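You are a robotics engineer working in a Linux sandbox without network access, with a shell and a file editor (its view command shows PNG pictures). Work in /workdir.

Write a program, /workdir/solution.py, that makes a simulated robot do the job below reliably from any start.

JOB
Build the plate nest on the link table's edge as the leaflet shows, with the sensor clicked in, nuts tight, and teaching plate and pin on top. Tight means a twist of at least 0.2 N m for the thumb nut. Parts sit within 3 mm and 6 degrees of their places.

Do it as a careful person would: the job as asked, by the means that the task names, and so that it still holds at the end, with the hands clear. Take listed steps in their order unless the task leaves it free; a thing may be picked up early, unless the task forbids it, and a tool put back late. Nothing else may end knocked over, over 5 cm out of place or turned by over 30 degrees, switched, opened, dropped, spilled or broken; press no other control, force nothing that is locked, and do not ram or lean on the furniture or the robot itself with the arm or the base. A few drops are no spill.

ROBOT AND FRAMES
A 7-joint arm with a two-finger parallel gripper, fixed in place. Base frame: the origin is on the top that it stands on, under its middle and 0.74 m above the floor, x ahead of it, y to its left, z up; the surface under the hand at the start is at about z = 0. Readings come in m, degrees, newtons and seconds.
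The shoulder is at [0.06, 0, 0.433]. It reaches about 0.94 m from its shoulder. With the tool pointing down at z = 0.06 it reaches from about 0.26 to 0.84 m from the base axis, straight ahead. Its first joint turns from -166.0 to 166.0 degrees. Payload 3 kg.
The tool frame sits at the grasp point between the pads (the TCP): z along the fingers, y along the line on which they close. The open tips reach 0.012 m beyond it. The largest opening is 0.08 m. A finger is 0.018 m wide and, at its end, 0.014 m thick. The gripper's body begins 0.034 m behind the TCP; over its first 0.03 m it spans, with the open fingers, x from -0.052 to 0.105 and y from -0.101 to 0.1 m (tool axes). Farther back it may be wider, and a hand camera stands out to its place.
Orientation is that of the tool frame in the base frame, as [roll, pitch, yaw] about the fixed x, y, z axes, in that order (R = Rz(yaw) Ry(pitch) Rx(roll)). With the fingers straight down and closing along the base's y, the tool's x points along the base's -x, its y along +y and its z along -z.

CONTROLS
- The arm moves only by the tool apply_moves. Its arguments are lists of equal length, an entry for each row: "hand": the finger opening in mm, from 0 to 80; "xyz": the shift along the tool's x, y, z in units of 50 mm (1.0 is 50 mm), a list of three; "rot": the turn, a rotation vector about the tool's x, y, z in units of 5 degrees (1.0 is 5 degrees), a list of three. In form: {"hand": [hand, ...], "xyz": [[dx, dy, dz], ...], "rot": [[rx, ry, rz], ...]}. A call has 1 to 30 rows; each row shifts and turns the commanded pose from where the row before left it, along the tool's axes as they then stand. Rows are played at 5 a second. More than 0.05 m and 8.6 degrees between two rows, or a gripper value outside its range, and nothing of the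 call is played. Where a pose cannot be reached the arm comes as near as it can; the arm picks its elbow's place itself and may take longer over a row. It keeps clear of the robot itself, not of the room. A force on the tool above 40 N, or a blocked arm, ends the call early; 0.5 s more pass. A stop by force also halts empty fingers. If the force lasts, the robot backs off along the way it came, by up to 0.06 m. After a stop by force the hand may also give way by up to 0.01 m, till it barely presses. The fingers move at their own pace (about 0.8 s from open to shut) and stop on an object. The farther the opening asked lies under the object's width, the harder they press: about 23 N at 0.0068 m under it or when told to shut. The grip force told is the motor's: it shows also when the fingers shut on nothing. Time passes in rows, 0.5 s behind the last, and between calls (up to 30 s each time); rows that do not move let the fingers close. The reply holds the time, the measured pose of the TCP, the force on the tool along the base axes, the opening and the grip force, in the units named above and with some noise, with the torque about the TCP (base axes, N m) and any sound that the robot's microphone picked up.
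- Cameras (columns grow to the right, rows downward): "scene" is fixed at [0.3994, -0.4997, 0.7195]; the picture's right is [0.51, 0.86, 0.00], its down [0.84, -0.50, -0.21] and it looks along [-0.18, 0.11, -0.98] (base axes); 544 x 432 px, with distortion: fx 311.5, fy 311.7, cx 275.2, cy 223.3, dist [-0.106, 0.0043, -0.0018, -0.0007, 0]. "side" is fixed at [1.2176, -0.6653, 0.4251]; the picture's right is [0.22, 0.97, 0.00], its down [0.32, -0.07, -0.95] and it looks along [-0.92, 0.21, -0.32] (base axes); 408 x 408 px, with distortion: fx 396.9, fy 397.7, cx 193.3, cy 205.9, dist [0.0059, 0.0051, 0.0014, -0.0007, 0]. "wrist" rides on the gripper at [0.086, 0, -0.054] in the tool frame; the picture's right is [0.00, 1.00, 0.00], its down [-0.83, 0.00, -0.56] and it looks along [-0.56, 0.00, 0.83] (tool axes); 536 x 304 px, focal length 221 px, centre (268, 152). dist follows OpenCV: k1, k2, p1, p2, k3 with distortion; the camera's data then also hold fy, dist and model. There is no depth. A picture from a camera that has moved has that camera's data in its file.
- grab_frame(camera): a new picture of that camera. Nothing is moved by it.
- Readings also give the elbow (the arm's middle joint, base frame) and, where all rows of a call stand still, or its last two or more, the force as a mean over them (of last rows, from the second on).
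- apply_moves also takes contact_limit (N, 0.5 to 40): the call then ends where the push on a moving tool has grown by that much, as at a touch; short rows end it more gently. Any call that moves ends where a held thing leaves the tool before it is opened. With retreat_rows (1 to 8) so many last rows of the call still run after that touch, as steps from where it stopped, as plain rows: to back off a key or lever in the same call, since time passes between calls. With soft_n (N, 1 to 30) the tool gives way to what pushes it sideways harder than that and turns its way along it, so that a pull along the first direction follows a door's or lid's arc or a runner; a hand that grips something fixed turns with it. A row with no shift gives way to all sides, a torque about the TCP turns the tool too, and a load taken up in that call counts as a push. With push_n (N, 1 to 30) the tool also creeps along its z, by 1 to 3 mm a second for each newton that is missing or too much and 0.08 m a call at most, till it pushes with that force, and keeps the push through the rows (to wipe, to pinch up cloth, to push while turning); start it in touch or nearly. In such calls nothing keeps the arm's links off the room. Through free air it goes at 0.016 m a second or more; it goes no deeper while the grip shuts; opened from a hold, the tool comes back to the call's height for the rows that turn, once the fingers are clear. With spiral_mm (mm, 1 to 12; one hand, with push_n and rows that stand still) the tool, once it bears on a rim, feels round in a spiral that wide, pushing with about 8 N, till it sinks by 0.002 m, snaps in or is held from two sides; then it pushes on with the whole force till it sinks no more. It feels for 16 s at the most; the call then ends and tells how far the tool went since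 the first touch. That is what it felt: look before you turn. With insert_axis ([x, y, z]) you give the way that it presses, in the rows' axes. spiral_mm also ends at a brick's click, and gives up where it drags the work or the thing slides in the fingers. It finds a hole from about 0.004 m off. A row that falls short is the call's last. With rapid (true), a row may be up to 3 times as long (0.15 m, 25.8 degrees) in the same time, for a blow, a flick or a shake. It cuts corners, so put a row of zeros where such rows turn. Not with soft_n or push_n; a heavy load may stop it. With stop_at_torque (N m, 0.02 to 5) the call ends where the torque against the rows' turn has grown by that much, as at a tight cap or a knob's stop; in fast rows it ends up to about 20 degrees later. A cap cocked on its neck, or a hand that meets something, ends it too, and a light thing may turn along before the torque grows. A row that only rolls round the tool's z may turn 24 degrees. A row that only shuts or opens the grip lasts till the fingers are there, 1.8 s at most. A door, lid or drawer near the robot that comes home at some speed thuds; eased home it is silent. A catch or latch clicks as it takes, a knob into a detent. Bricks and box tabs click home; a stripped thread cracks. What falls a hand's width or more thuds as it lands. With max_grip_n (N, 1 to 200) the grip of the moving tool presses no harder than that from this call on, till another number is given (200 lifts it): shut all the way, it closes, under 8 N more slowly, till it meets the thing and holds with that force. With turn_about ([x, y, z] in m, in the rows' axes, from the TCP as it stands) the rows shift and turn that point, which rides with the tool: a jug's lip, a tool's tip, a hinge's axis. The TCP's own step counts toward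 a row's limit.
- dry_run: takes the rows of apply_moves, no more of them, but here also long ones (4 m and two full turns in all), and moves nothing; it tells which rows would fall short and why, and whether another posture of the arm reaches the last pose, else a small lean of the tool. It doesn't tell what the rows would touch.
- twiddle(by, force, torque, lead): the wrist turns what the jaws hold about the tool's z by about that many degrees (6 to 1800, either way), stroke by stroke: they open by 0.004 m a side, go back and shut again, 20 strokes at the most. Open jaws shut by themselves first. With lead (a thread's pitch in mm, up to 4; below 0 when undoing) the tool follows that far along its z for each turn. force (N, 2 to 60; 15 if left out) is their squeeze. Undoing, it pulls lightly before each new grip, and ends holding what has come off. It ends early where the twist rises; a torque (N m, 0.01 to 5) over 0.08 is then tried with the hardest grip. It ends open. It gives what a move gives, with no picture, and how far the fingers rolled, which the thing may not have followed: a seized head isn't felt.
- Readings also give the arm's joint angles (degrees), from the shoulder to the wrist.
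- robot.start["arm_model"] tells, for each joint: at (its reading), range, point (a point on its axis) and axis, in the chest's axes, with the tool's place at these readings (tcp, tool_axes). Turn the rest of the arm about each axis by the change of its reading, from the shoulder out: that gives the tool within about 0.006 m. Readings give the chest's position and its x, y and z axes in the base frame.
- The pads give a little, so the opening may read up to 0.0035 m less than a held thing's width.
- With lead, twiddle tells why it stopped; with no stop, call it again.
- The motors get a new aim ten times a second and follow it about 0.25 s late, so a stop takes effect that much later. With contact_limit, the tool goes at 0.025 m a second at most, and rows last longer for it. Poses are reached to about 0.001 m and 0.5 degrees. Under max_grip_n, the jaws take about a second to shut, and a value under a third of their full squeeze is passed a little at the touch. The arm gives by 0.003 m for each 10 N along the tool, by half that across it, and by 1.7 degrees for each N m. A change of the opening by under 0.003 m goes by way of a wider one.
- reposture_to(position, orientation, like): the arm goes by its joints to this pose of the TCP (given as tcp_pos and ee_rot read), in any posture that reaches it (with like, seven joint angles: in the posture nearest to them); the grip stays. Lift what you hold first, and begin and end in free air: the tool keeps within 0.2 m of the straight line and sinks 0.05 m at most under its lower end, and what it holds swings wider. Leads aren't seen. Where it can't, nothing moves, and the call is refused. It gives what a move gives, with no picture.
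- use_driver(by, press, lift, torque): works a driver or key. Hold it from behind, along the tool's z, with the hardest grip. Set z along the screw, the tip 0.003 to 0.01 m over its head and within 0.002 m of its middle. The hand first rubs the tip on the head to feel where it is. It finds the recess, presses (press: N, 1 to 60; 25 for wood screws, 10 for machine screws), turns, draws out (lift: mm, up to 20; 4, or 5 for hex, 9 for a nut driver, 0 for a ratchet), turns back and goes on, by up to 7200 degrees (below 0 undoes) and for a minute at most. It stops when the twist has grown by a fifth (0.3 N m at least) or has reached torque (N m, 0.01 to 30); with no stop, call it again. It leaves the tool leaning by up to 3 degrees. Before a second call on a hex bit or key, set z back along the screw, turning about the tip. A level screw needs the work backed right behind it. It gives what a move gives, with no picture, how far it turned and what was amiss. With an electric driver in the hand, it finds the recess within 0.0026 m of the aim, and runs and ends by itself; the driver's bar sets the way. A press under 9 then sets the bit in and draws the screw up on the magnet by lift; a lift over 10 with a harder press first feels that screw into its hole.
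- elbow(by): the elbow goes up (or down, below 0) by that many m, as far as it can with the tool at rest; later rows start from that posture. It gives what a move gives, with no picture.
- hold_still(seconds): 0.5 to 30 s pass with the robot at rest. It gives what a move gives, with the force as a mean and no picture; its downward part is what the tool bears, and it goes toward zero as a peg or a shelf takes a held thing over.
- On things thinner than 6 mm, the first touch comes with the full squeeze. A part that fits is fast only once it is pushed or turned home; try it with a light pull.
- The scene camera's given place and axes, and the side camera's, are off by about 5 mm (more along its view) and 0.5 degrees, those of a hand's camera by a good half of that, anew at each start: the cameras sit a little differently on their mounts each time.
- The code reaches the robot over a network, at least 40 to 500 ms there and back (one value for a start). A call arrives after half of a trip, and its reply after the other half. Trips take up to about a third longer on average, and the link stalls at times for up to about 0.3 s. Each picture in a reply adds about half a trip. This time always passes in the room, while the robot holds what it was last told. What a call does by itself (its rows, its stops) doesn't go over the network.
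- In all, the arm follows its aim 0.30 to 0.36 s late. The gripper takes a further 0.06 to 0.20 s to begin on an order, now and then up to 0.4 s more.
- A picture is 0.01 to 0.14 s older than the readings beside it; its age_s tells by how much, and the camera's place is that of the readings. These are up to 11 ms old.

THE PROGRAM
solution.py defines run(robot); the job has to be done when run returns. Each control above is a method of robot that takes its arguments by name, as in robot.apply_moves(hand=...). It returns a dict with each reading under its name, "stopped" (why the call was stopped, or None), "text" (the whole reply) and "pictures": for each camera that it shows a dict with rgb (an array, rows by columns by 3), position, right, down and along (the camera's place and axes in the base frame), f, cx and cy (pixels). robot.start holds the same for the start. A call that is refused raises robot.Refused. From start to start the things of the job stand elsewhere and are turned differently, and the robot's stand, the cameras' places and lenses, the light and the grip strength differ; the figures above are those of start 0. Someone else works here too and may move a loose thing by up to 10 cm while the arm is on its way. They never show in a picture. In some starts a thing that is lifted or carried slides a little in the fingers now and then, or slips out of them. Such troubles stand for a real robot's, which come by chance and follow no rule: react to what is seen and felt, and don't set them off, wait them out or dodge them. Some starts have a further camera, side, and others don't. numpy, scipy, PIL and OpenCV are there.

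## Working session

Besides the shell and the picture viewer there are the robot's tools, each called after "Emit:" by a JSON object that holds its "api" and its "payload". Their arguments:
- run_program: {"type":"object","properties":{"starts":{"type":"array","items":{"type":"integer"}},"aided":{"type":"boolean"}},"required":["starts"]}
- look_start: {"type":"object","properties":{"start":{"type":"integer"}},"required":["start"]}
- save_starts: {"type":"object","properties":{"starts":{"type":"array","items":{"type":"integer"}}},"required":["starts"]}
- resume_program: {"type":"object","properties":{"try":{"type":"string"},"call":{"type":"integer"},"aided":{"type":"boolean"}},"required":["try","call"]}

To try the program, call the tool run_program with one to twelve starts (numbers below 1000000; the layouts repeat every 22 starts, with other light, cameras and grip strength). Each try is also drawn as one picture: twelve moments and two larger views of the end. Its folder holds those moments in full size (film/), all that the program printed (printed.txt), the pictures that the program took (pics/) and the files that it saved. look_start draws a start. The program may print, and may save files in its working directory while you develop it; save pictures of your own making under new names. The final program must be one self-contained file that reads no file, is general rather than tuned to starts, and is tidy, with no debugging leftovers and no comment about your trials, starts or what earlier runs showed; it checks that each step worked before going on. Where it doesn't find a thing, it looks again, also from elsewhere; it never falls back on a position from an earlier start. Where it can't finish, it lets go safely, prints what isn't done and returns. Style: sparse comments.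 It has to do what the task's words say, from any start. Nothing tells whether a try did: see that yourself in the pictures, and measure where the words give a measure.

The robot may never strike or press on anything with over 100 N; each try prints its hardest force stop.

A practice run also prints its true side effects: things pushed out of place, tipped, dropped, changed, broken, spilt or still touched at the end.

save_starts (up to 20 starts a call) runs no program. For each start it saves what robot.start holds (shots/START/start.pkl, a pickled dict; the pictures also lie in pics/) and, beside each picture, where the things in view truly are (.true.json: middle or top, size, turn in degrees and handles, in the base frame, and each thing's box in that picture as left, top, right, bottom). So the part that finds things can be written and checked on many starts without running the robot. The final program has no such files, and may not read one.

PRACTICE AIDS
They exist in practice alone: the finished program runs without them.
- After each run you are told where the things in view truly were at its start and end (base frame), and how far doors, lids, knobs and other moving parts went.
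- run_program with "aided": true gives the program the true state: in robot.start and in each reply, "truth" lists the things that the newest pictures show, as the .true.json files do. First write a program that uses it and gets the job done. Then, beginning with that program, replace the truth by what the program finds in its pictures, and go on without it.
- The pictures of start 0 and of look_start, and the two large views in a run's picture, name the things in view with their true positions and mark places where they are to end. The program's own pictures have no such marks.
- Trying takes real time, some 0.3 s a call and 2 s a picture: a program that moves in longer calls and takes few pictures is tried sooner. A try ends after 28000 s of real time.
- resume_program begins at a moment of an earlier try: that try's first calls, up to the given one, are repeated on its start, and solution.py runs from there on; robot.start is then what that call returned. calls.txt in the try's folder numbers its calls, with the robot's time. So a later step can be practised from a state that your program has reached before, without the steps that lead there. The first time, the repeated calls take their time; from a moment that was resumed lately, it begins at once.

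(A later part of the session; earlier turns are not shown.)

View /workdir/view/m.png

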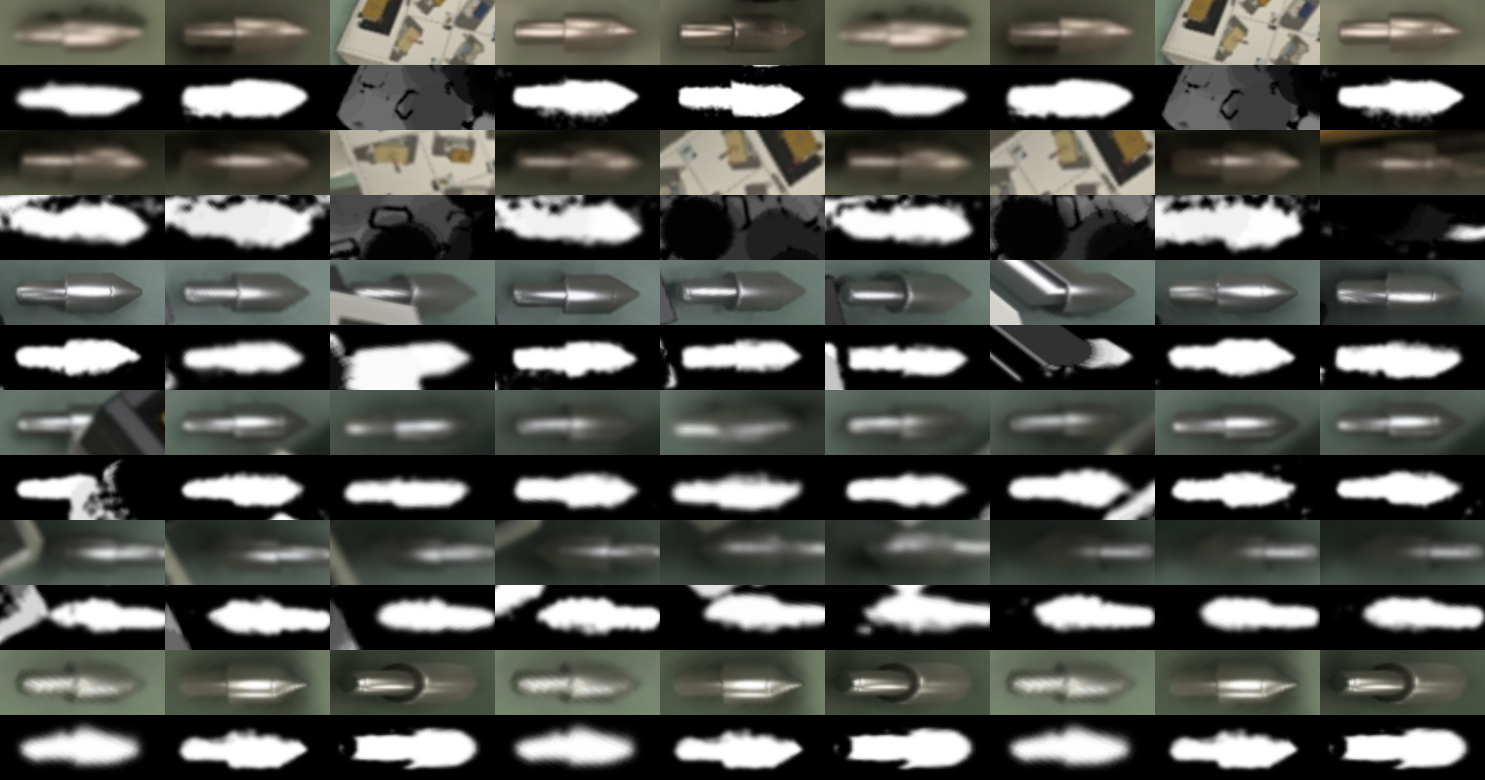

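```bash
cd /workdir; sed -n 1,229p src/a_geom.py | sed -n 60,229p; cat src/f_room.py
```

```text
def angle_between(A, B):
    return float(np.arccos(np.clip((np.sum(A[:3, :3] * B[:3, :3]) - 1) / 2, -1, 1)))


def distance(A, B):
    return float(np.linalg.norm(A[:3, 3] - B[:3, 3]))


def blend(A, B, t):
    step = turn(*(t * rotvec(A[:3, :3].T @ B[:3, :3])))
    return frame((1 - t) * A[:3, 3] + t * B[:3, 3], (A @ step)[:3, :3])


def raised(pose, height):
    return shift(z=height) @ pose


def backed(tool, way):
    return tool @ shift(z=-way)


def upright(pose):
    return pose[2, 2] > 0.9


def ramp(x, zero, one):
    return np.clip((x - zero) / (one - zero), 0, 1)


def thinned(items, most):
    return items[::len(items) // most + 1]


def compass(length, count):
    return [length * turn(z=2 * np.pi * i / count)[:3, 0] for i in range(count)]


def grid(*axes):
    return np.stack(np.meshgrid(*axes, indexing='ij'), -1).reshape(-1, len(axes))


# ---------------------------------------------------------------- shapes (sizes in mm)

def loft(lower, upper):
    return np.array([lower, upper], float) * MM


def prism(outline, z0, z1):
    return loft([(x, y, z0) for x, y in outline], [(x, y, z1) for x, y in outline])


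def box(x0, x1, y0, y1, z0, z1):
    return prism([(x0, y0), (x1, y0), (x1, y1), (x0, y1)], z0, z1)


def ring(radius, z, x=0.0, y=0.0, sides=24):
    a = np.arange(sides) * 2 * np.pi / sides
    return [(x + radius * np.cos(t), y + radius * np.sin(t), z) for t in a]


def square(half, z, x=0.0, y=0.0):
    return [(x + i * half, y + j * half, z) for i, j in ((-1, -1), (1, -1), (1, 1), (-1, 1))]


def cone(r0, z0, r1, z1, x=0.0, y=0.0, sides=24):
    return loft(ring(r0, z0, x, y, sides), ring(r1, z1, x, y, sides))


def rod(radius, z0, z1, x=0.0, y=0.0, sides=24):
    return cone(radius, z0, radius, z1, x, y, sides)


def along(a, b, spacing):
    count = max(1, int(np.linalg.norm(b - a) / spacing + 0.37))
    return a + (b - a) * ((np.arange(count) + 0.5) / count)[:, None]


def face_planes(solid):
    """Outward planes of a loft: its sides, then its two ends."""
    lower, upper = solid
    normals = np.cross(np.roll(upper, -1, 0) - lower, upper - np.roll(lower, -1, 0))
    ends = [np.cross(r - r[0], np.roll(r, -1, 0) - r[0]).sum(0) for r in solid]
    normals = unit(np.vstack([normals, ends]) * 1e6)
    anchors = np.vstack([lower, lower[0], upper[0]])
    normals *= np.sign(np.sum(normals * (anchors - solid.mean((0, 1))), 1))[:, None]
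    return np.c_[normals, -np.sum(normals * anchors, 1)]


class Shape:
    """A union of convex lofts, with marks (rims of holes, prints) on its level faces."""

    def __init__(self, solids, marks=(), spacing=0.0):
        self.solids = solids
        planes = [face_planes(s) for s in solids]
        self.planes, self.firsts = np.vstack(planes), np.cumsum([0] + [len(p) for p in planes[:-1]])
        self.corners = np.vstack([s.reshape(-1, 3) for s in solids])
        self.low, self.high = self.corners.min(0), self.corners.max(0)
        self.centre = (self.low + self.high) / 2
        self.radius = np.linalg.norm(self.corners - self.centre, axis=1).max()
        if spacing:
            self._sample_edges(marks, spacing * MM)

    def _sample_edges(self, marks, spacing):
        faces = collections.defaultdict(list)
        for solid, first in zip(self.solids, self.firsts):
            n, normal, corner = len(solid[0]), self.planes[first:, :3], lambda k, i: tuple(solid[k, i % n].round(6))
            for i in range(n):
                faces[frozenset((corner(0, i), corner(1, i)))] += normal[i], normal[(i - 1) % n]
                for k in (0, 1):
                    faces[frozenset((corner(k, i), corner(k, i + 1)))] += normal[i], normal[n + k]
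        outer = {ends: [n for n in normals if min(n @ m for m in normals) > -0.999] for ends, normals in faces.items()}
        edges = [(*np.array(sorted(ends)), *normals[:2], False) for ends, normals in outer.items() if len(normals) > 1]
        for mark in marks:
            mark, normal = np.array(mark) * MM, UP if mark[0][2] else -UP
            edges += [(a, b, normal, normal, True) for a, b in zip(mark, np.roll(mark, -1, 0))]
        rows = []
        for a, b, n1, n2, mark in edges:
            points = along(a, b, spacing)
            tail = np.r_[unit(b - a), n1, n2, np.linalg.norm(b - a) / len(points), mark]
            rows.append(np.c_[points, np.tile(tail, (len(points), 1))])
        rows = np.vstack(rows)
        point, tangent, n1, n2, mark = rows[:, :3], rows[:, 3:6], rows[:, 6:9], rows[:, 9:12], rows[:, 13] > 0
        # How much of a small circle round an edge is solid tells a true edge from a seam between lofts.
        a = (np.arange(36) + 0.5) * 10 * DEG
        circle = np.cos(a)[:, None, None] * n1 + np.sin(a)[:, None, None] * np.cross(tangent, n1)
        filled = (self.depth((point + 0.2 * MM * circle).reshape(-1, 3)) < 0).reshape(36, -1).mean(0)
        smooth = (np.sum(n1 * n2, 1) > 0.84) & ~mark
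        keep = mark | (smooth & (filled < 0.51)) | (filled < 0.43) | ((filled > 0.6) & (filled < 0.9))
        self.point, self.tangent, self.n1, self.n2 = point[keep], tangent[keep], n1[keep], n2[keep]
        self.length, self.smooth = rows[keep, 12], smooth[keep]

    def _per_solid(self, reduce, rows):
        return np.array([reduce(part, axis=0) for part in np.split(rows, self.firsts[1:])])

    def depth(self, points):
        """Signed distance from the surface; outside it never reads too large."""
        return self._per_solid(np.maximum.reduce, self.planes[:, :3] @ points.T + self.planes[:, 3:]).min(0)

    def hides(self, eye, points, slack=0.1 * MM):
        """Which points the shape hides from the eye."""
        rate = self.planes[:, :3] @ (points - eye).T + 1e-13
        t = -(self.planes[:, :3] @ eye + self.planes[:, 3] + slack)[:, None] / rate
        enter = self._per_solid(np.maximum.reduce, t * (rate < 0))
        leave = self._per_solid(np.minimum.reduce, np.where(rate > 0, t, 1))
        return (enter < leave).any(0)

    def seen_edges(self, eye, most):
        """Indices of the edge samples that show from the eye, and how many each one stands for."""
        ray = eye - self.point
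        f1, f2 = np.einsum('ij,ij->i', ray, self.n1), np.einsum('ij,ij->i', ray, self.n2)
        facing = np.flatnonzero(np.where(self.smooth, f1 * f2 < 0, (f1 > 0) | (f2 > 0)))
        index = thinned(facing, most)
        return index[~self.hides(eye, self.point[index])], len(facing) / max(len(index), 1)

    def skin(self, spacing):
        """Points all over the surface."""
        points = [self.corners]
        for lower, upper in self.solids:
            for a, b, c, d in zip(lower, np.roll(lower, -1, 0), upper, np.roll(upper, -1, 0)):
                points += [along(a, b, spacing), along(c, d, spacing), along(a, c, spacing)]
                points += [along(a + t * (c - a), b + t * (d - b), spacing)
                           for t in np.linspace(0, 1, int(np.linalg.norm(c - a) / spacing) + 2)[1:-1]]
            for end in (lower, upper):
                rim = np.vstack([along(a, b, spacing) for a, b in zip(end, np.roll(end, -1, 0))])
                points += [along(end.mean(0), p, spacing) for p in rim]
        points = np.vstack(points)
        points = points[self.depth(points) > -0.1 * MM]
        count = len(self.corners)
        first = np.unique(np.round(points[count:] / (0.7 * spacing)), axis=0, return_index=True)[1]
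        return np.vstack([points[:count], points[count:][first]])


# ---------------------------------------------------------------- free space

AMPLE = 20 * MM


class Room:
    """The space that the known things leave for the arm."""

    def __init__(self, things, model):
        self.things, self.model = things, model
        self.skins = [apply(t.pose, t.skin) for t in things]
        self.low = np.array([skin.min(0) - t.berth for skin, t in zip(self.skins, things)])
        self.high = np.array([skin.max(0) + t.berth for skin, t in zip(self.skins, things)])

    def _near(self, low, high):
        index = np.flatnonzero(np.all((self.low < high + AMPLE) & (self.high > low - AMPLE), axis=1))
        return [(self.things[i], self.skins[i]) for i in index]

    def gap(self, shape, pose):
        """The distance from a shape to the nearest thing, up to AMPLE."""
        corners, to_local, gap = apply(pose, shape.corners), inverse(pose), AMPLE
        for thing, skin in self._near(corners.min(0), corners.max(0)):
            local = to_local[:3, :3] @ skin.T + to_local[:3, 3:]
            beyond = np.maximum(shape.low[:, None] - local, local - shape.high[:, None]).max(0)
            local = local[:, beyond < gap + thing.berth]
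            if local.size:
                gap = min(gap, shape.depth(local.T).min() - thing.berth)
        return gap

    def hand_gap(self, tool, opening):
        """What is left between the hand and anything else; below 0 if it comes too near."""
        fingers = finger_shape(round(opening))
        if apply(tool, fingers.corners)[:, 2].min() < 0.5 * MM or apply(tool, HAND.corners)[:, 2].min() < 2.5 * MM:
            return -AMPLE
        gap = self.gap(fingers, tool) - 0.7 * MM
        return gap if gap < 0 else min(gap, self.gap(HAND, tool) - 3 * MM)

    def arm_clear(self, joints):
        centres, radii = self.model.links(joints)
        return np.all(centres[:, 2] > radii + 0.01) and all(
            np.all(t.bulk.depth(apply(inverse(t.pose), centres)) > radii)
            for t, _ in self._near((centres - radii[:, None]).min(0), (centres + radii[:, None]).max(0)))

    def posture(self, tool, seed=None, flip=0):
        """Joint angles that reach the pose with the arm clear, or None."""
        joints = self.model.reach(tool, flip) if seed is None else self.model.solve(tool, seed, slack=3.5 * DEG)
        return joints if joints is not None and self.arm_clear(joints) else None

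    def margin(self, tool, opening, load):
        gap = self.hand_gap(tool, opening)
        return gap if load is None or gap < 0 else min(gap, self.gap(load.shape, tool @ load.grip))

    def line_clear(self, start, end, opening, load):
        """Whether a straight move keeps its distance, as far as its ends allow."""
        count = int(distance(start, end) / 0.015) + 2
        margins = [self.margin(blend(start, end, i / count), opening, load) for i in range(count + 1)]
        return min(margins[1:-1]) > min(margins[0], margins[-1], 5 * MM) - 1 * MM

    def swing_clear(self, start, end, opening, load, floor):
        count = int(np.abs(end - start) @ [0.8, 0.8, 0.6, 0.5, 0.25, 0.25, 0.15] / 0.025) + 1
        for i in sorted(range(count + 1), key=lambda i: abs(i - count / 2)):
            joints = start + (end - start) * i / count
            tool = self.model.forward(joints)[0]
            if tool[2, 3] < floor or self.margin(tool, opening, load) < 12 * MM or not self.arm_clear(joints):
                return False
        return True

    def lifts(self, tool, height, opening, load, seed=None):
        """A pose at least that high, and its joint angles, that a straight line from the tool leads to."""
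        outward = (tool[:3, 3] - self.model.shoulder) * (1, 1, 0)
        radius, rise = np.linalg.norm(outward), max(height - tool[2, 3], 0)
        ease = np.clip(np.clip(radius, 0.36, 0.7) - radius, -rise, rise) * unit(outward)
        for move in [np.zeros(3), ease, -0.8 * rise * tool[:3, 2] * (1, 1, 0)] + compass(0.7 * rise, 8 * (rise > 0.05)):
            pose = shift(*move) @ raised(tool, rise)
            joints = self.posture(pose, seed) if self.margin(pose, opening, load) > 12 * MM else None
            if joints is not None and (not rise or self.line_clear(tool, pose, opening, load)):
                return pose, joints
        return None

    def route(self, start, joints, goal, opening, load, floor, like=None):
        """The lowest way to the goal: where to rise to, and the postures to swing through from there."""
        for height in (0.0, 0.12, 0.15, 0.19, 0.24, 0.29, 0.34, 0.38):
            first = self.lifts(start, max(height, floor), opening, load, joints)
            last = first and self.lifts(goal, max(height, floor), opening, load, like)
            if last and self.swing_clear(first[1], last[1], opening, load, max(floor - 0.025, 0.07)):
                swing = last[1] - first[1]
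                hops = int(np.abs(swing) @ [1, 0.5, 1, 0.3, 0.2, 0.2, 0.1] / (75 * DEG)) + 1
                postures = [first[1] + swing * i / hops for i in range(1, hops)]
                return first[0], [(self.model.forward(q)[0], q) for q in postures] + [last]
        return None
```

```bash
cd /workdir && wc -l src/*.py && cat src/a_geom.py src/b_parts.py src/c_arm.py
```

```text
   229 src/a_geom.py
   145 src/b_parts.py
   142 src/c_arm.py
   268 src/d_view.py
   270 src/e_find.py
    92 src/f_room.py
   198 src/g_look.py
   312 src/h_plan.py
   509 src/i_build.py
  2165 total
"""Builds the hand-off plate nest: finds the parts by fitting their shapes to pictures, then fits them in order."""
import collections
import copy
import functools
import itertools
import re

import cv2
import numpy as np
from scipy.spatial.transform import Rotation

MM = 0.001
DEG = np.pi / 180
UP = np.array([0.0, 0.0, 1.0])


# ---------------------------------------------------------------- frames

def unit(v):
    v = np.asarray(v, float)
    return v / np.maximum(np.linalg.norm(v, axis=-1, keepdims=True), 1e-12)


def frame(position=(0, 0, 0), rotation=None):
    T = np.eye(4)
    T[:3, 3] = position
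    if rotation is not None:
        T[:3, :3] = rotation
    return T


def shift(x=0.0, y=0.0, z=0.0):
    return frame((x, y, z))


def turn(x=0.0, y=0.0, z=0.0):
    return frame(rotation=cv2.Rodrigues(np.array([x, y, z], float))[0])


def twist(v):
    return shift(*v[:3]) @ turn(*v[3:])


def about(point, motion):
    return shift(*point) @ motion @ shift(*-point)


def inverse(T):
    return frame(-T[:3, :3].T @ T[:3, 3], T[:3, :3].T)


def apply(T, points):
    return np.asarray(points, float) @ T[:3, :3].T + T[:3, 3]


def rotvec(R):
    return Rotation.from_matrix(R[:3, :3]).as_rotvec()


def angle_between(A, B):
    return float(np.arccos(np.clip((np.sum(A[:3, :3] * B[:3, :3]) - 1) / 2, -1, 1)))


def distance(A, B):
    return float(np.linalg.norm(A[:3, 3] - B[:3, 3]))


def blend(A, B, t):
    step = turn(*(t * rotvec(A[:3, :3].T @ B[:3, :3])))
    return frame((1 - t) * A[:3, 3] + t * B[:3, 3], (A @ step)[:3, :3])


def raised(pose, height):
    return shift(z=height) @ pose


def backed(tool, way):
    return tool @ shift(z=-way)


def upright(pose):
    return pose[2, 2] > 0.9


def ramp(x, zero, one):
    return np.clip((x - zero) / (one - zero), 0, 1)


def thinned(items, most):
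    return items[::len(items) // most + 1]


def compass(length, count):
    return [length * turn(z=2 * np.pi * i / count)[:3, 0] for i in range(count)]


def grid(*axes):
    return np.stack(np.meshgrid(*axes, indexing='ij'), -1).reshape(-1, len(axes))


# ---------------------------------------------------------------- shapes (sizes in mm)

def loft(lower, upper):
    return np.array([lower, upper], float) * MM


def prism(outline, z0, z1):
    return loft([(x, y, z0) for x, y in outline], [(x, y, z1) for x, y in outline])


def box(x0, x1, y0, y1, z0, z1):
    return prism([(x0, y0), (x1, y0), (x1, y1), (x0, y1)], z0, z1)


def ring(radius, z, x=0.0, y=0.0, sides=24):
    a = np.arange(sides) * 2 * np.pi / sides
    return [(x + radius * np.cos(t), y + radius * np.sin(t), z) for t in a]


def square(half, z, x=0.0, y=0.0):
    return [(x + i * half, y + j * half, z) for i, j in ((-1, -1), (1, -1), (1, 1), (-1, 1))]


def cone(r0, z0, r1, z1, x=0.0, y=0.0, sides=24):
    return loft(ring(r0, z0, x, y, sides), ring(r1, z1, x, y, sides))


def rod(radius, z0, z1, x=0.0, y=0.0, sides=24):
    return cone(radius, z0, radius, z1, x, y, sides)


def along(a, b, spacing):
    count = max(1, int(np.linalg.norm(b - a) / spacing + 0.37))
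    return a + (b - a) * ((np.arange(count) + 0.5) / count)[:, None]


def face_planes(solid):
    """Outward planes of a loft: its sides, then its two ends."""
    lower, upper = solid
    normals = np.cross(np.roll(upper, -1, 0) - lower, upper - np.roll(lower, -1, 0))
    ends = [np.cross(r - r[0], np.roll(r, -1, 0) - r[0]).sum(0) for r in solid]
    normals = unit(np.vstack([normals, ends]) * 1e6)
    anchors = np.vstack([lower, lower[0], upper[0]])
    normals *= np.sign(np.sum(normals * (anchors - solid.mean((0, 1))), 1))[:, None]
    return np.c_[normals, -np.sum(normals * anchors, 1)]


class Shape:
    """A union of convex lofts, with marks (rims of holes, prints) on its level faces."""

    def __init__(self, solids, marks=(), spacing=0.0):
        self.solids = solids
        planes = [face_planes(s) for s in solids]
        self.planes, self.firsts = np.vstack(planes), np.cumsum([0] + [len(p) for p in planes[:-1]])
        self.corners = np.vstack([s.reshape(-1, 3) for s in solids])
        self.low, self.high = self.corners.min(0), self.corners.max(0)
        self.centre = (self.low + self.high) / 2
        self.radius = np.linalg.norm(self.corners - self.centre, axis=1).max()
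        if spacing:
            self._sample_edges(marks, spacing * MM)

    def _sample_edges(self, marks, spacing):
        faces = collections.defaultdict(list)
        for solid, first in zip(self.solids, self.firsts):
            n, normal, corner = len(solid[0]), self.planes[first:, :3], lambda k, i: tuple(solid[k, i % n].round(6))
            for i in range(n):
                faces[frozenset((corner(0, i), corner(1, i)))] += normal[i], normal[(i - 1) % n]
                for k in (0, 1):
                    faces[frozenset((corner(k, i), corner(k, i + 1)))] += normal[i], normal[n + k]
        outer = {ends: [n for n in normals if min(n @ m for m in normals) > -0.999] for ends, normals in faces.items()}
        edges = [(*np.array(sorted(ends)), *normals[:2], False) for ends, normals in outer.items() if len(normals) > 1]
        for mark in marks:
            mark, normal = np.array(mark) * MM, UP if mark[0][2] else -UP
            edges += [(a, b, normal, normal, True) for a, b in zip(mark, np.roll(mark, -1, 0))]
        rows = []
        for a, b, n1, n2, mark in edges:
            points = along(a, b, spacing)
            tail = np.r_[unit(b - a), n1, n2, np.linalg.norm(b - a) / len(points), mark]
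            rows.append(np.c_[points, np.tile(tail, (len(points), 1))])
        rows = np.vstack(rows)
        point, tangent, n1, n2, mark = rows[:, :3], rows[:, 3:6], rows[:, 6:9], rows[:, 9:12], rows[:, 13] > 0
        # How much of a small circle round an edge is solid tells a true edge from a seam between lofts.
        a = (np.arange(36) + 0.5) * 10 * DEG
        circle = np.cos(a)[:, None, None] * n1 + np.sin(a)[:, None, None] * np.cross(tangent, n1)
        filled = (self.depth((point + 0.2 * MM * circle).reshape(-1, 3)) < 0).reshape(36, -1).mean(0)
        smooth = (np.sum(n1 * n2, 1) > 0.84) & ~mark
        keep = mark | (smooth & (filled < 0.51)) | (filled < 0.43) | ((filled > 0.6) & (filled < 0.9))
        self.point, self.tangent, self.n1, self.n2 = point[keep], tangent[keep], n1[keep], n2[keep]
        self.length, self.smooth = rows[keep, 12], smooth[keep]

    def _per_solid(self, reduce, rows):
        return np.array([reduce(part, axis=0) for part in np.split(rows, self.firsts[1:])])

    def depth(self, points):
        """Signed distance from the surface; outside it never reads too large."""
        return self._per_solid(np.maximum.reduce, self.planes[:, :3] @ points.T + self.planes[:, 3:]).min(0)

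    def hides(self, eye, points, slack=0.1 * MM):
        """Which points the shape hides from the eye."""
        rate = self.planes[:, :3] @ (points - eye).T + 1e-13
        t = -(self.planes[:, :3] @ eye + self.planes[:, 3] + slack)[:, None] / rate
        enter = self._per_solid(np.maximum.reduce, t * (rate < 0))
        leave = self._per_solid(np.minimum.reduce, np.where(rate > 0, t, 1))
        return (enter < leave).any(0)

    def seen_edges(self, eye, most):
        """Indices of the edge samples that show from the eye, and how many each one stands for."""
        ray = eye - self.point
        f1, f2 = np.einsum('ij,ij->i', ray, self.n1), np.einsum('ij,ij->i', ray, self.n2)
        facing = np.flatnonzero(np.where(self.smooth, f1 * f2 < 0, (f1 > 0) | (f2 > 0)))
        index = thinned(facing, most)
        return index[~self.hides(eye, self.point[index])], len(facing) / max(len(index), 1)

    def skin(self, spacing):
        """Points all over the surface."""
        points = [self.corners]
        for lower, upper in self.solids:
            for a, b, c, d in zip(lower, np.roll(lower, -1, 0), upper, np.roll(upper, -1, 0)):
                points += [along(a, b, spacing), along(c, d, spacing), along(a, c, spacing)]
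                points += [along(a + t * (c - a), b + t * (d - b), spacing)
                           for t in np.linspace(0, 1, int(np.linalg.norm(c - a) / spacing) + 2)[1:-1]]
            for end in (lower, upper):
                rim = np.vstack([along(a, b, spacing) for a, b in zip(end, np.roll(end, -1, 0))])
                points += [along(end.mean(0), p, spacing) for p in rim]
        points = np.vstack(points)
        points = points[self.depth(points) > -0.1 * MM]
        count = len(self.corners)
        first = np.unique(np.round(points[count:] / (0.7 * spacing)), axis=0, return_index=True)[1]
        return np.vstack([points[:count], points[count:][first]])


# ---------------------------------------------------------------- the kit and its surroundings

SIDES = (-1, 1)
CORNERS = ((-1, 1), (1, 1), (1, -1), (-1, -1))
STUD_X, GUIDE_X, GUIDE_Y = 30.0, 61.4, 40.25
LINK_Z, BRACKET_Z, DECK_Z, THREAD_Z, STUD_Z = 44.9, 51.8, 79.8, 85.9, 92.0


def stud_holes(z):
    return [ring(8.6, z)] + [ring(3.45, z, i * STUD_X, 0, 16) for i in SIDES]


def link_shape():
    solids = [box(-123, 123, -26, 103.6, 32.5, LINK_Z), box(-56, 56, -30.6, 26, LINK_Z, BRACKET_Z),
              box(-56, 56, -30.6, -26, 24.4, LINK_Z)]
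    for i in SIDES:
        solids += [rod(2.9, BRACKET_Z, STUD_Z, i * STUD_X, 0, 16), box(i * 93.5, i * 116.5, -40, -16, 0, 3),
                   box(i * 93.5, i * 116.5, -16, 94, 0, 32.5)]
    marks = [ring(8.4, BRACKET_Z), ring(7, LINK_Z, -70, 72.1)]
    marks += [ring(4.15, LINK_Z, i * 105.2, y, 12) for i in SIDES for y in (0.1, 80.5)]
    return Shape(solids, marks, 3.0)


def deck_shape():
    wing = [(35.9, -24.9), (48, -53.4), (71, -53.4), (75, -49.4), (75, 49.4), (71, 53.4), (48, 53.4), (35.9, 24.9)]
    solids = [box(-35.9, 35.9, -24.9, 24.9, 0, 10)] + [prism([(i * x, y) for x, y in wing], 0, 10) for i in SIDES]
    return Shape(solids, stud_holes(10) + [square(6.3, 10, i * GUIDE_X, j * GUIDE_Y) for i, j in CORNERS], 3.0)


def guide_shape():
    wall = [(10.9, 32.4), (10.9, 42.6), (6.8, 42.6), (3.1, 38.1), (3.1, 32.4)]
    mitre = [(u, u, z) for u, z in wall]
    return Shape([box(-5.9, 5.9, -5.9, 5.9, 0, 12), box(-10.9, 10.9, -10.9, 10.9, 12, 32.4),
                  loft([(u, -10.9, z) for u, z in wall], mitre), loft([(-10.9, u, z) for u, z in wall], mitre)],
                 spacing=2.0)


def wedge(half, side):
    return loft(*[[(x, y, z) for y, z in side] for x in (-half, half)])


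LINK = link_shape()
LEAFLET = Shape([wedge(210, [(-96, 0), (57, 265), (60, 263), (-92, 0)])], spacing=12.0)
HOLDER = Shape([box(-100, 100, -50, 50, 0, 18.6)], [square(6.6, 18.6, x, -27.5) for x in (-75, -25, 25, 75)], 4.0)
LEAFLET_BULK = Shape([wedge(211, [(-98, 0), (56, 267), (62, 264), (-90, 0)]), box(-211, 211, -96, 99, 0, 4),
                      wedge(130, [(-94, 0), (52, 255), (58, 255), (98, 0)])])
STAND = Shape([box(-202, 152, -128, 218, 72, 101), rod(110, 0, 72), rod(40, 101, 900, -150, 170, 12),
               box(-95, 132, -95, 95, 101, 118), box(-90, 60, -68, 68, 118, 200), rod(70, 118, 330, 60, 0, 12)])
SHAPES = {
    'sensor': Shape([rod(7.8, 0, 34.7)], [ring(4.8, 35.3)], 2.0),
    'spacer': Shape([box(-43, 43, -21.8, 21.8, 0, 18)], stud_holes(18), 2.5),
    'deck': deck_shape(),
    'nut': Shape([rod(12.4, 3.5, 16.7), rod(8, 0, 3.5)], [ring(3.1, z, sides=16) for z in (0, 16.7)], 2.0),
    'guide': guide_shape(),
    'plate': Shape([box(-63.9, 63.9, -42.6, 42.6, 0, 7.2), rod(14, 7.2, 29.7)], [ring(5.1, 29.7)], 3.0),
    'pin': Shape([rod(4.85, 0, 18.8), rod(7.9, 18.8, 37.5), cone(7.9, 37.5, 0.8, 49.4)], spacing=2.0),
}


def finger_solids(side, gap):
    def section(y0, y1, x, z):
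        return [(-x, side * (gap / 2 + y0), z), (x, side * (gap / 2 + y0), z),
                (x, side * (gap / 2 + y1), z), (-x, side * (gap / 2 + y1), z)]
    return [loft(section(0, 14, 9, 11.7), section(0, 14, 9, -6)),
            loft(section(7, 14.5, 9, -6), section(15, 26, 10.5, -23)),
            loft(section(9, 26, 10.5, -23), section(9, 26, 10.5, -36))]


@functools.cache
def finger_shape(gap):
    return Shape(finger_solids(-1, gap) + finger_solids(1, gap))


def hand_shape():
    def section(x, y, z):
        return [(-x, -y, z), (x, -y, z), (x, y, z), (-x, y, z)]
    camera = [(71, -66), (95, -50), (110, -71), (86, -87)]
    return Shape([loft(section(18, 98, -34), section(23, 103, -46)), loft(section(23, 103, -46), section(32, 104, -120)),
                  box(-53, -20, -18, 18, -80, -43), loft(*[[(x, y, z) for x, z in camera] for y in (-14, 14)]),
                  box(28, 80, -6, 6, -100, -70), box(-45, 45, -94, 94, -152, -112), rod(48, -300, -112, sides=12)])


HAND = hand_shape()


def grounded(shape, pose):
    """The pose shifted so that the shape touches z = 0 with its middle over the origin."""
    return shift(*-apply(pose, shape.centre)[:2], -apply(pose, shape.corners)[:, 2].min()) @ pose


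class Thing:
    """Something in the scene. Its fold is the number of alike turns about its z; 0 if it is round."""

    def __init__(self, name, shape, colour, fold=1, tumbles=(), bulk=None):
        self.name, self.shape, self.colour, self.fold = name, shape, colour, fold
        self.kind = name.split()[-1]
        self.rests = [np.eye(4)] + [grounded(shape, turn(*np.radians(t))) for t in tumbles]
        self.bulk, self.berth = bulk or shape, 0.0
        self.skin = self.bulk.skin(np.clip(shape.radius / 22, 4 * MM, 15 * MM))
        self.spots = thinned(shape.centre + 0.9 * (shape.skin(shape.radius / 6)[len(shape.corners):] - shape.centre), 60)
        self.pose = self.grip = self.width = None
        self.seated = False

    def __repr__(self):
        return self.name

    @property
    def centre(self):
        return apply(self.pose, self.shape.centre)

    def at(self, pose):
        twin = copy.copy(self)
        twin.pose = pose
        return twin

    def levelled(self, pose):
        """The nearest pose in which it could rest on a flat top."""
        ups = [rest[2, :3] for rest in self.rests] + [unit(pose[2, :3] * (1, 1, 0))] * (not self.fold)
        up = pose[:3, :3] @ max(ups, key=pose[2, :3].dot)
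        return about(apply(pose, self.shape.centre), turn(*unit(np.cross(up, UP)) * np.arccos(np.clip(up[2], -1, 1)))) @ pose

    def slant(self, pose):
        return angle_between(pose, self.levelled(pose))

    def standing(self, pose):
        return upright(pose) and self.slant(pose) < 0.5 * DEG

    def lookalikes(self, pose):
        """Other ways round in which it would fill much the same space."""
        turns = [turn(x=i * np.pi) @ turn(z=j * np.pi / 2) for i in range(2) for j in range(4 if self.fold else 1)]
        poses = [pose @ about(self.shape.centre, motion) for motion in turns[1:] if self.fold < 2]
        return [pose for pose in poses if self.slant(pose) < 56 * DEG]


def kit():
    side, over = (0, 90, 0), (180, 0, 0)
    sides = (side, (0, -90, 0), (90, 0, 0), (-90, 0, 0), over)
    table = [('sensor', 'orange', 0, (side, over)), ('spacer', 'blue', 2, (side, (90, 0, 0))), ('deck', 'white', 2, ()),
             ('first nut', 'yellow', 0, (side, over)), ('second nut', 'yellow', 0, (side, over)),
             ('red guide', 'red', 1, sides), ('first black guide', 'black', 1, sides),
             ('second black guide', 'black', 1, sides), ('third black guide', 'black', 1, sides),
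             ('plate', 'yellow', 2, ()), ('pin', 'steel', 0, (side,))]
    return [Thing(name, SHAPES[name.split()[-1]], *rest) for name, *rest in table]


# ---------------------------------------------------------------- the arm

CAMERA = shift(0.086, 0, -0.0535) @ turn(y=-34.18 * DEG) @ turn(z=90 * DEG)


def tool_pose(position, yaw, pitch=0.0):
    """Fingers down, the camera towards yaw; a positive pitch lifts the camera."""
    return shift(*position) @ turn(z=yaw) @ turn(x=np.pi) @ turn(y=pitch)


def lean(tool):
    return np.degrees(np.arccos(np.clip(-tool[2, 2], -1, 1)))


def reading_pose(reading):
    return frame(reading['tcp_pos'], Rotation.from_euler('xyz', reading['ee_rot'], degrees=True).as_matrix())


class Kinematics:
    def __init__(self, start):
        model = start['arm_model']
        chest = frame(start['chest position'], np.array(start['chest axes']).T)
        self.rest = np.radians(model['at'])
        self.low = np.radians(np.maximum(np.array(model['range'])[:, 0] + 4, [-360, -360, -360, 33, -360, -360, -360]))
        self.spare = np.radians([4, 4, 4, 1.5, 4, 4, 4])
        self.high = np.radians(model['range'])[:, 1] - self.spare
        self.points, self.axes = apply(chest, model['point']), unit(np.array(model['axis']) @ chest[:3, :3].T)
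        self.tool = chest @ frame(model['tcp'], np.array(model['tool_axes']).T)
        self.shoulder = self.points[0]

    def forward(self, q):
        """The tool's pose, and a point on each joint's axis with that axis."""
        R, t, points, axes = np.eye(3), np.zeros(3), np.zeros((7, 3)), np.zeros((7, 3))
        for i in range(7):
            points[i], axes[i] = R @ self.points[i] + t, R @ self.axes[i]
            R = R @ cv2.Rodrigues(self.axes[i] * (q[i] - self.rest[i]))[0]
            t = points[i] - R @ self.points[i]
        return frame(t, R) @ self.tool, points, axes

    def solve(self, pose, seed, slack=0.0):
        """Joint angles near the seed that reach the pose with the elbow up, or None."""
        limits = self.low - slack, self.high + np.minimum(slack, self.spare)
        q, weight, last = np.clip(seed, *limits), np.array([1, 1, 0.15, 1, 1, 1, 1]), np.inf
        for step in range(40):
            tool, points, axes = self.forward(q)
            error = np.r_[pose[:3, 3] - tool[:3, 3], 0.3 * cv2.Rodrigues(pose[:3, :3] @ tool[:3, :3].T)[0][:, 0]]
            size = np.linalg.norm(error)
            if size < 0.4 * MM:
                return q
            if step > 5 and size > 0.97 * last:
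                return None
            last = size
            arms = tool[:3, 3] - points
            linear = axes[:, [1, 2, 0]] * arms[:, [2, 0, 1]] - axes[:, [2, 0, 1]] * arms[:, [1, 2, 0]]
            J = np.r_[linear.T, 0.3 * axes.T] * weight
            change = weight * (J.T @ np.linalg.solve(J @ J.T + 1e-4 * np.eye(6), error))
            q = np.clip(q + change * min(1, 0.5 / np.abs(change).max()), *limits)
        return None

    def reach(self, pose, flip=0):
        """Near the base the wrist can also be turned over, to either side."""
        wrist = pose[:3, 3] - 0.207 * pose[:3, 2] - self.shoulder
        if np.linalg.norm(wrist) > (0.42 if flip else 0.81):
            return None
        azimuth = np.arctan2(wrist[1], wrist[0])
        roll = azimuth - np.arctan2(-pose[0, 1], pose[1, 1]) - 2.1 * flip
        roll = (roll + 225 * DEG) % (2 * np.pi) - 225 * DEG
        far = np.clip((np.hypot(wrist[0], wrist[1]) - 0.2) / 0.55, 0, 1)
        if flip:
            return self.solve(pose, np.array([azimuth + 0.45 * flip, 0.7, -0.26 * flip, 2.6, 2.5 * flip, 0.3, roll]))
        return self.solve(pose, np.array([azimuth, 1.1 * far, 0, 2.8 - 1.7 * far, 0, 0.2 + 0.7 * far, roll]))

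    def links(self, q):
        """Spheres round the wrist and the forearm."""
        _, points, axes = self.forward(q)
        wrist, elbow = points[5], points[3]
        centres = [wrist + 0.06 * axes[5], wrist - 0.06 * axes[5], (wrist + points[6]) / 2,
                   0.75 * wrist + 0.25 * elbow, 0.5 * wrist + 0.5 * elbow, 0.25 * wrist + 0.75 * elbow, elbow]
        return np.array(centres), np.array([0.068, 0.068, 0.065, 0.095, 0.085, 0.08, 0.09])


class Arm:
    """Plays poses as rows and keeps track of the pose that is commanded."""

    def __init__(self, robot):
        self.robot = robot
        self.model = Kinematics(robot.start)
        self.opening, self.sounds = 80.0, []
        self.take(robot.start, rebase=True)

    def take(self, reading, rebase=False):
        self.reading = reading
        self.pose = reading_pose(reading)
        self.joints = np.radians(reading['joint angles'])
        self.gap = reading['finger_gap'] / MM
        self.sounds += re.findall('[a-z]+', str(reading.get('heard', '')))
        if rebase or reading['stopped']:
            self.aim = self.pose
        return reading

    def play(self, poses, opening=None, step=45 * MM, swing=8.3 * DEG, **options):
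        """Moves through the poses; False if the arm was stopped on the way."""
        self.opening = self.opening if opening is None else float(np.clip(opening, 0, 80))
        path = [self.aim]
        for pose in poses:
            start = path[-1]
            count = int(np.ceil(max(distance(start, pose) / step, angle_between(start, pose) / swing, 0.5) - 1e-6))
            path += [blend(start, pose, (i + 1) / count) for i in range(count)]
        for first in range(0, len(path) - 1, 30):
            part = path[first:first + 31]
            rows = [inverse(a) @ b for a, b in zip(part, part[1:])]
            reading = self.robot.apply_moves(
                hand=[self.opening] * len(rows), xyz=[np.round(r[:3, 3] / (50 * MM), 7).tolist() for r in rows],
                rot=[np.round(rotvec(r) / (5 * DEG), 7).tolist() for r in rows], **options)
            self.aim = part[-1]
            if self.take(reading)['stopped']:
                return False
        return True

    def grip(self, opening, **options):
        return self.play([self.aim], opening, **options)

    def roll(self, angle, sink, swing, **options):
        count = int(abs(angle) / swing) + 1
        return self.play([self.aim @ twist(np.array([0, 0, sink, 0, 0, angle]) * (i + 1) / count) for i in range(count)],
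                         swing=swing, **options)

    def press(self, force, slide=np.zeros(3), **options):
        """Presses straight down, and then slides along."""
        to_tool, count = self.aim[:3, :3].T, int(np.ceil(np.linalg.norm(slide) / (4 * MM)))
        rows = [[0.0] * 3] * 4 + [(to_tool @ slide / max(count, 1) / (50 * MM)).tolist()] * count
        self.take(self.robot.apply_moves(hand=[self.opening] * len(rows), xyz=rows, rot=[[0.0] * 3] * len(rows),
                                         push_n=force, insert_axis=(to_tool @ -UP).tolist(), **options), rebase=True)

    def reposture(self, pose, joints):
        angles = Rotation.from_matrix(pose[:3, :3]).as_euler('xyz', degrees=True)
        self.take(self.robot.reposture_to(position=pose[:3, 3].tolist(), orientation=angles.tolist(),
                                          like=np.degrees(joints).tolist()))
        if not self.reading['stopped']:
            self.aim = pose
```

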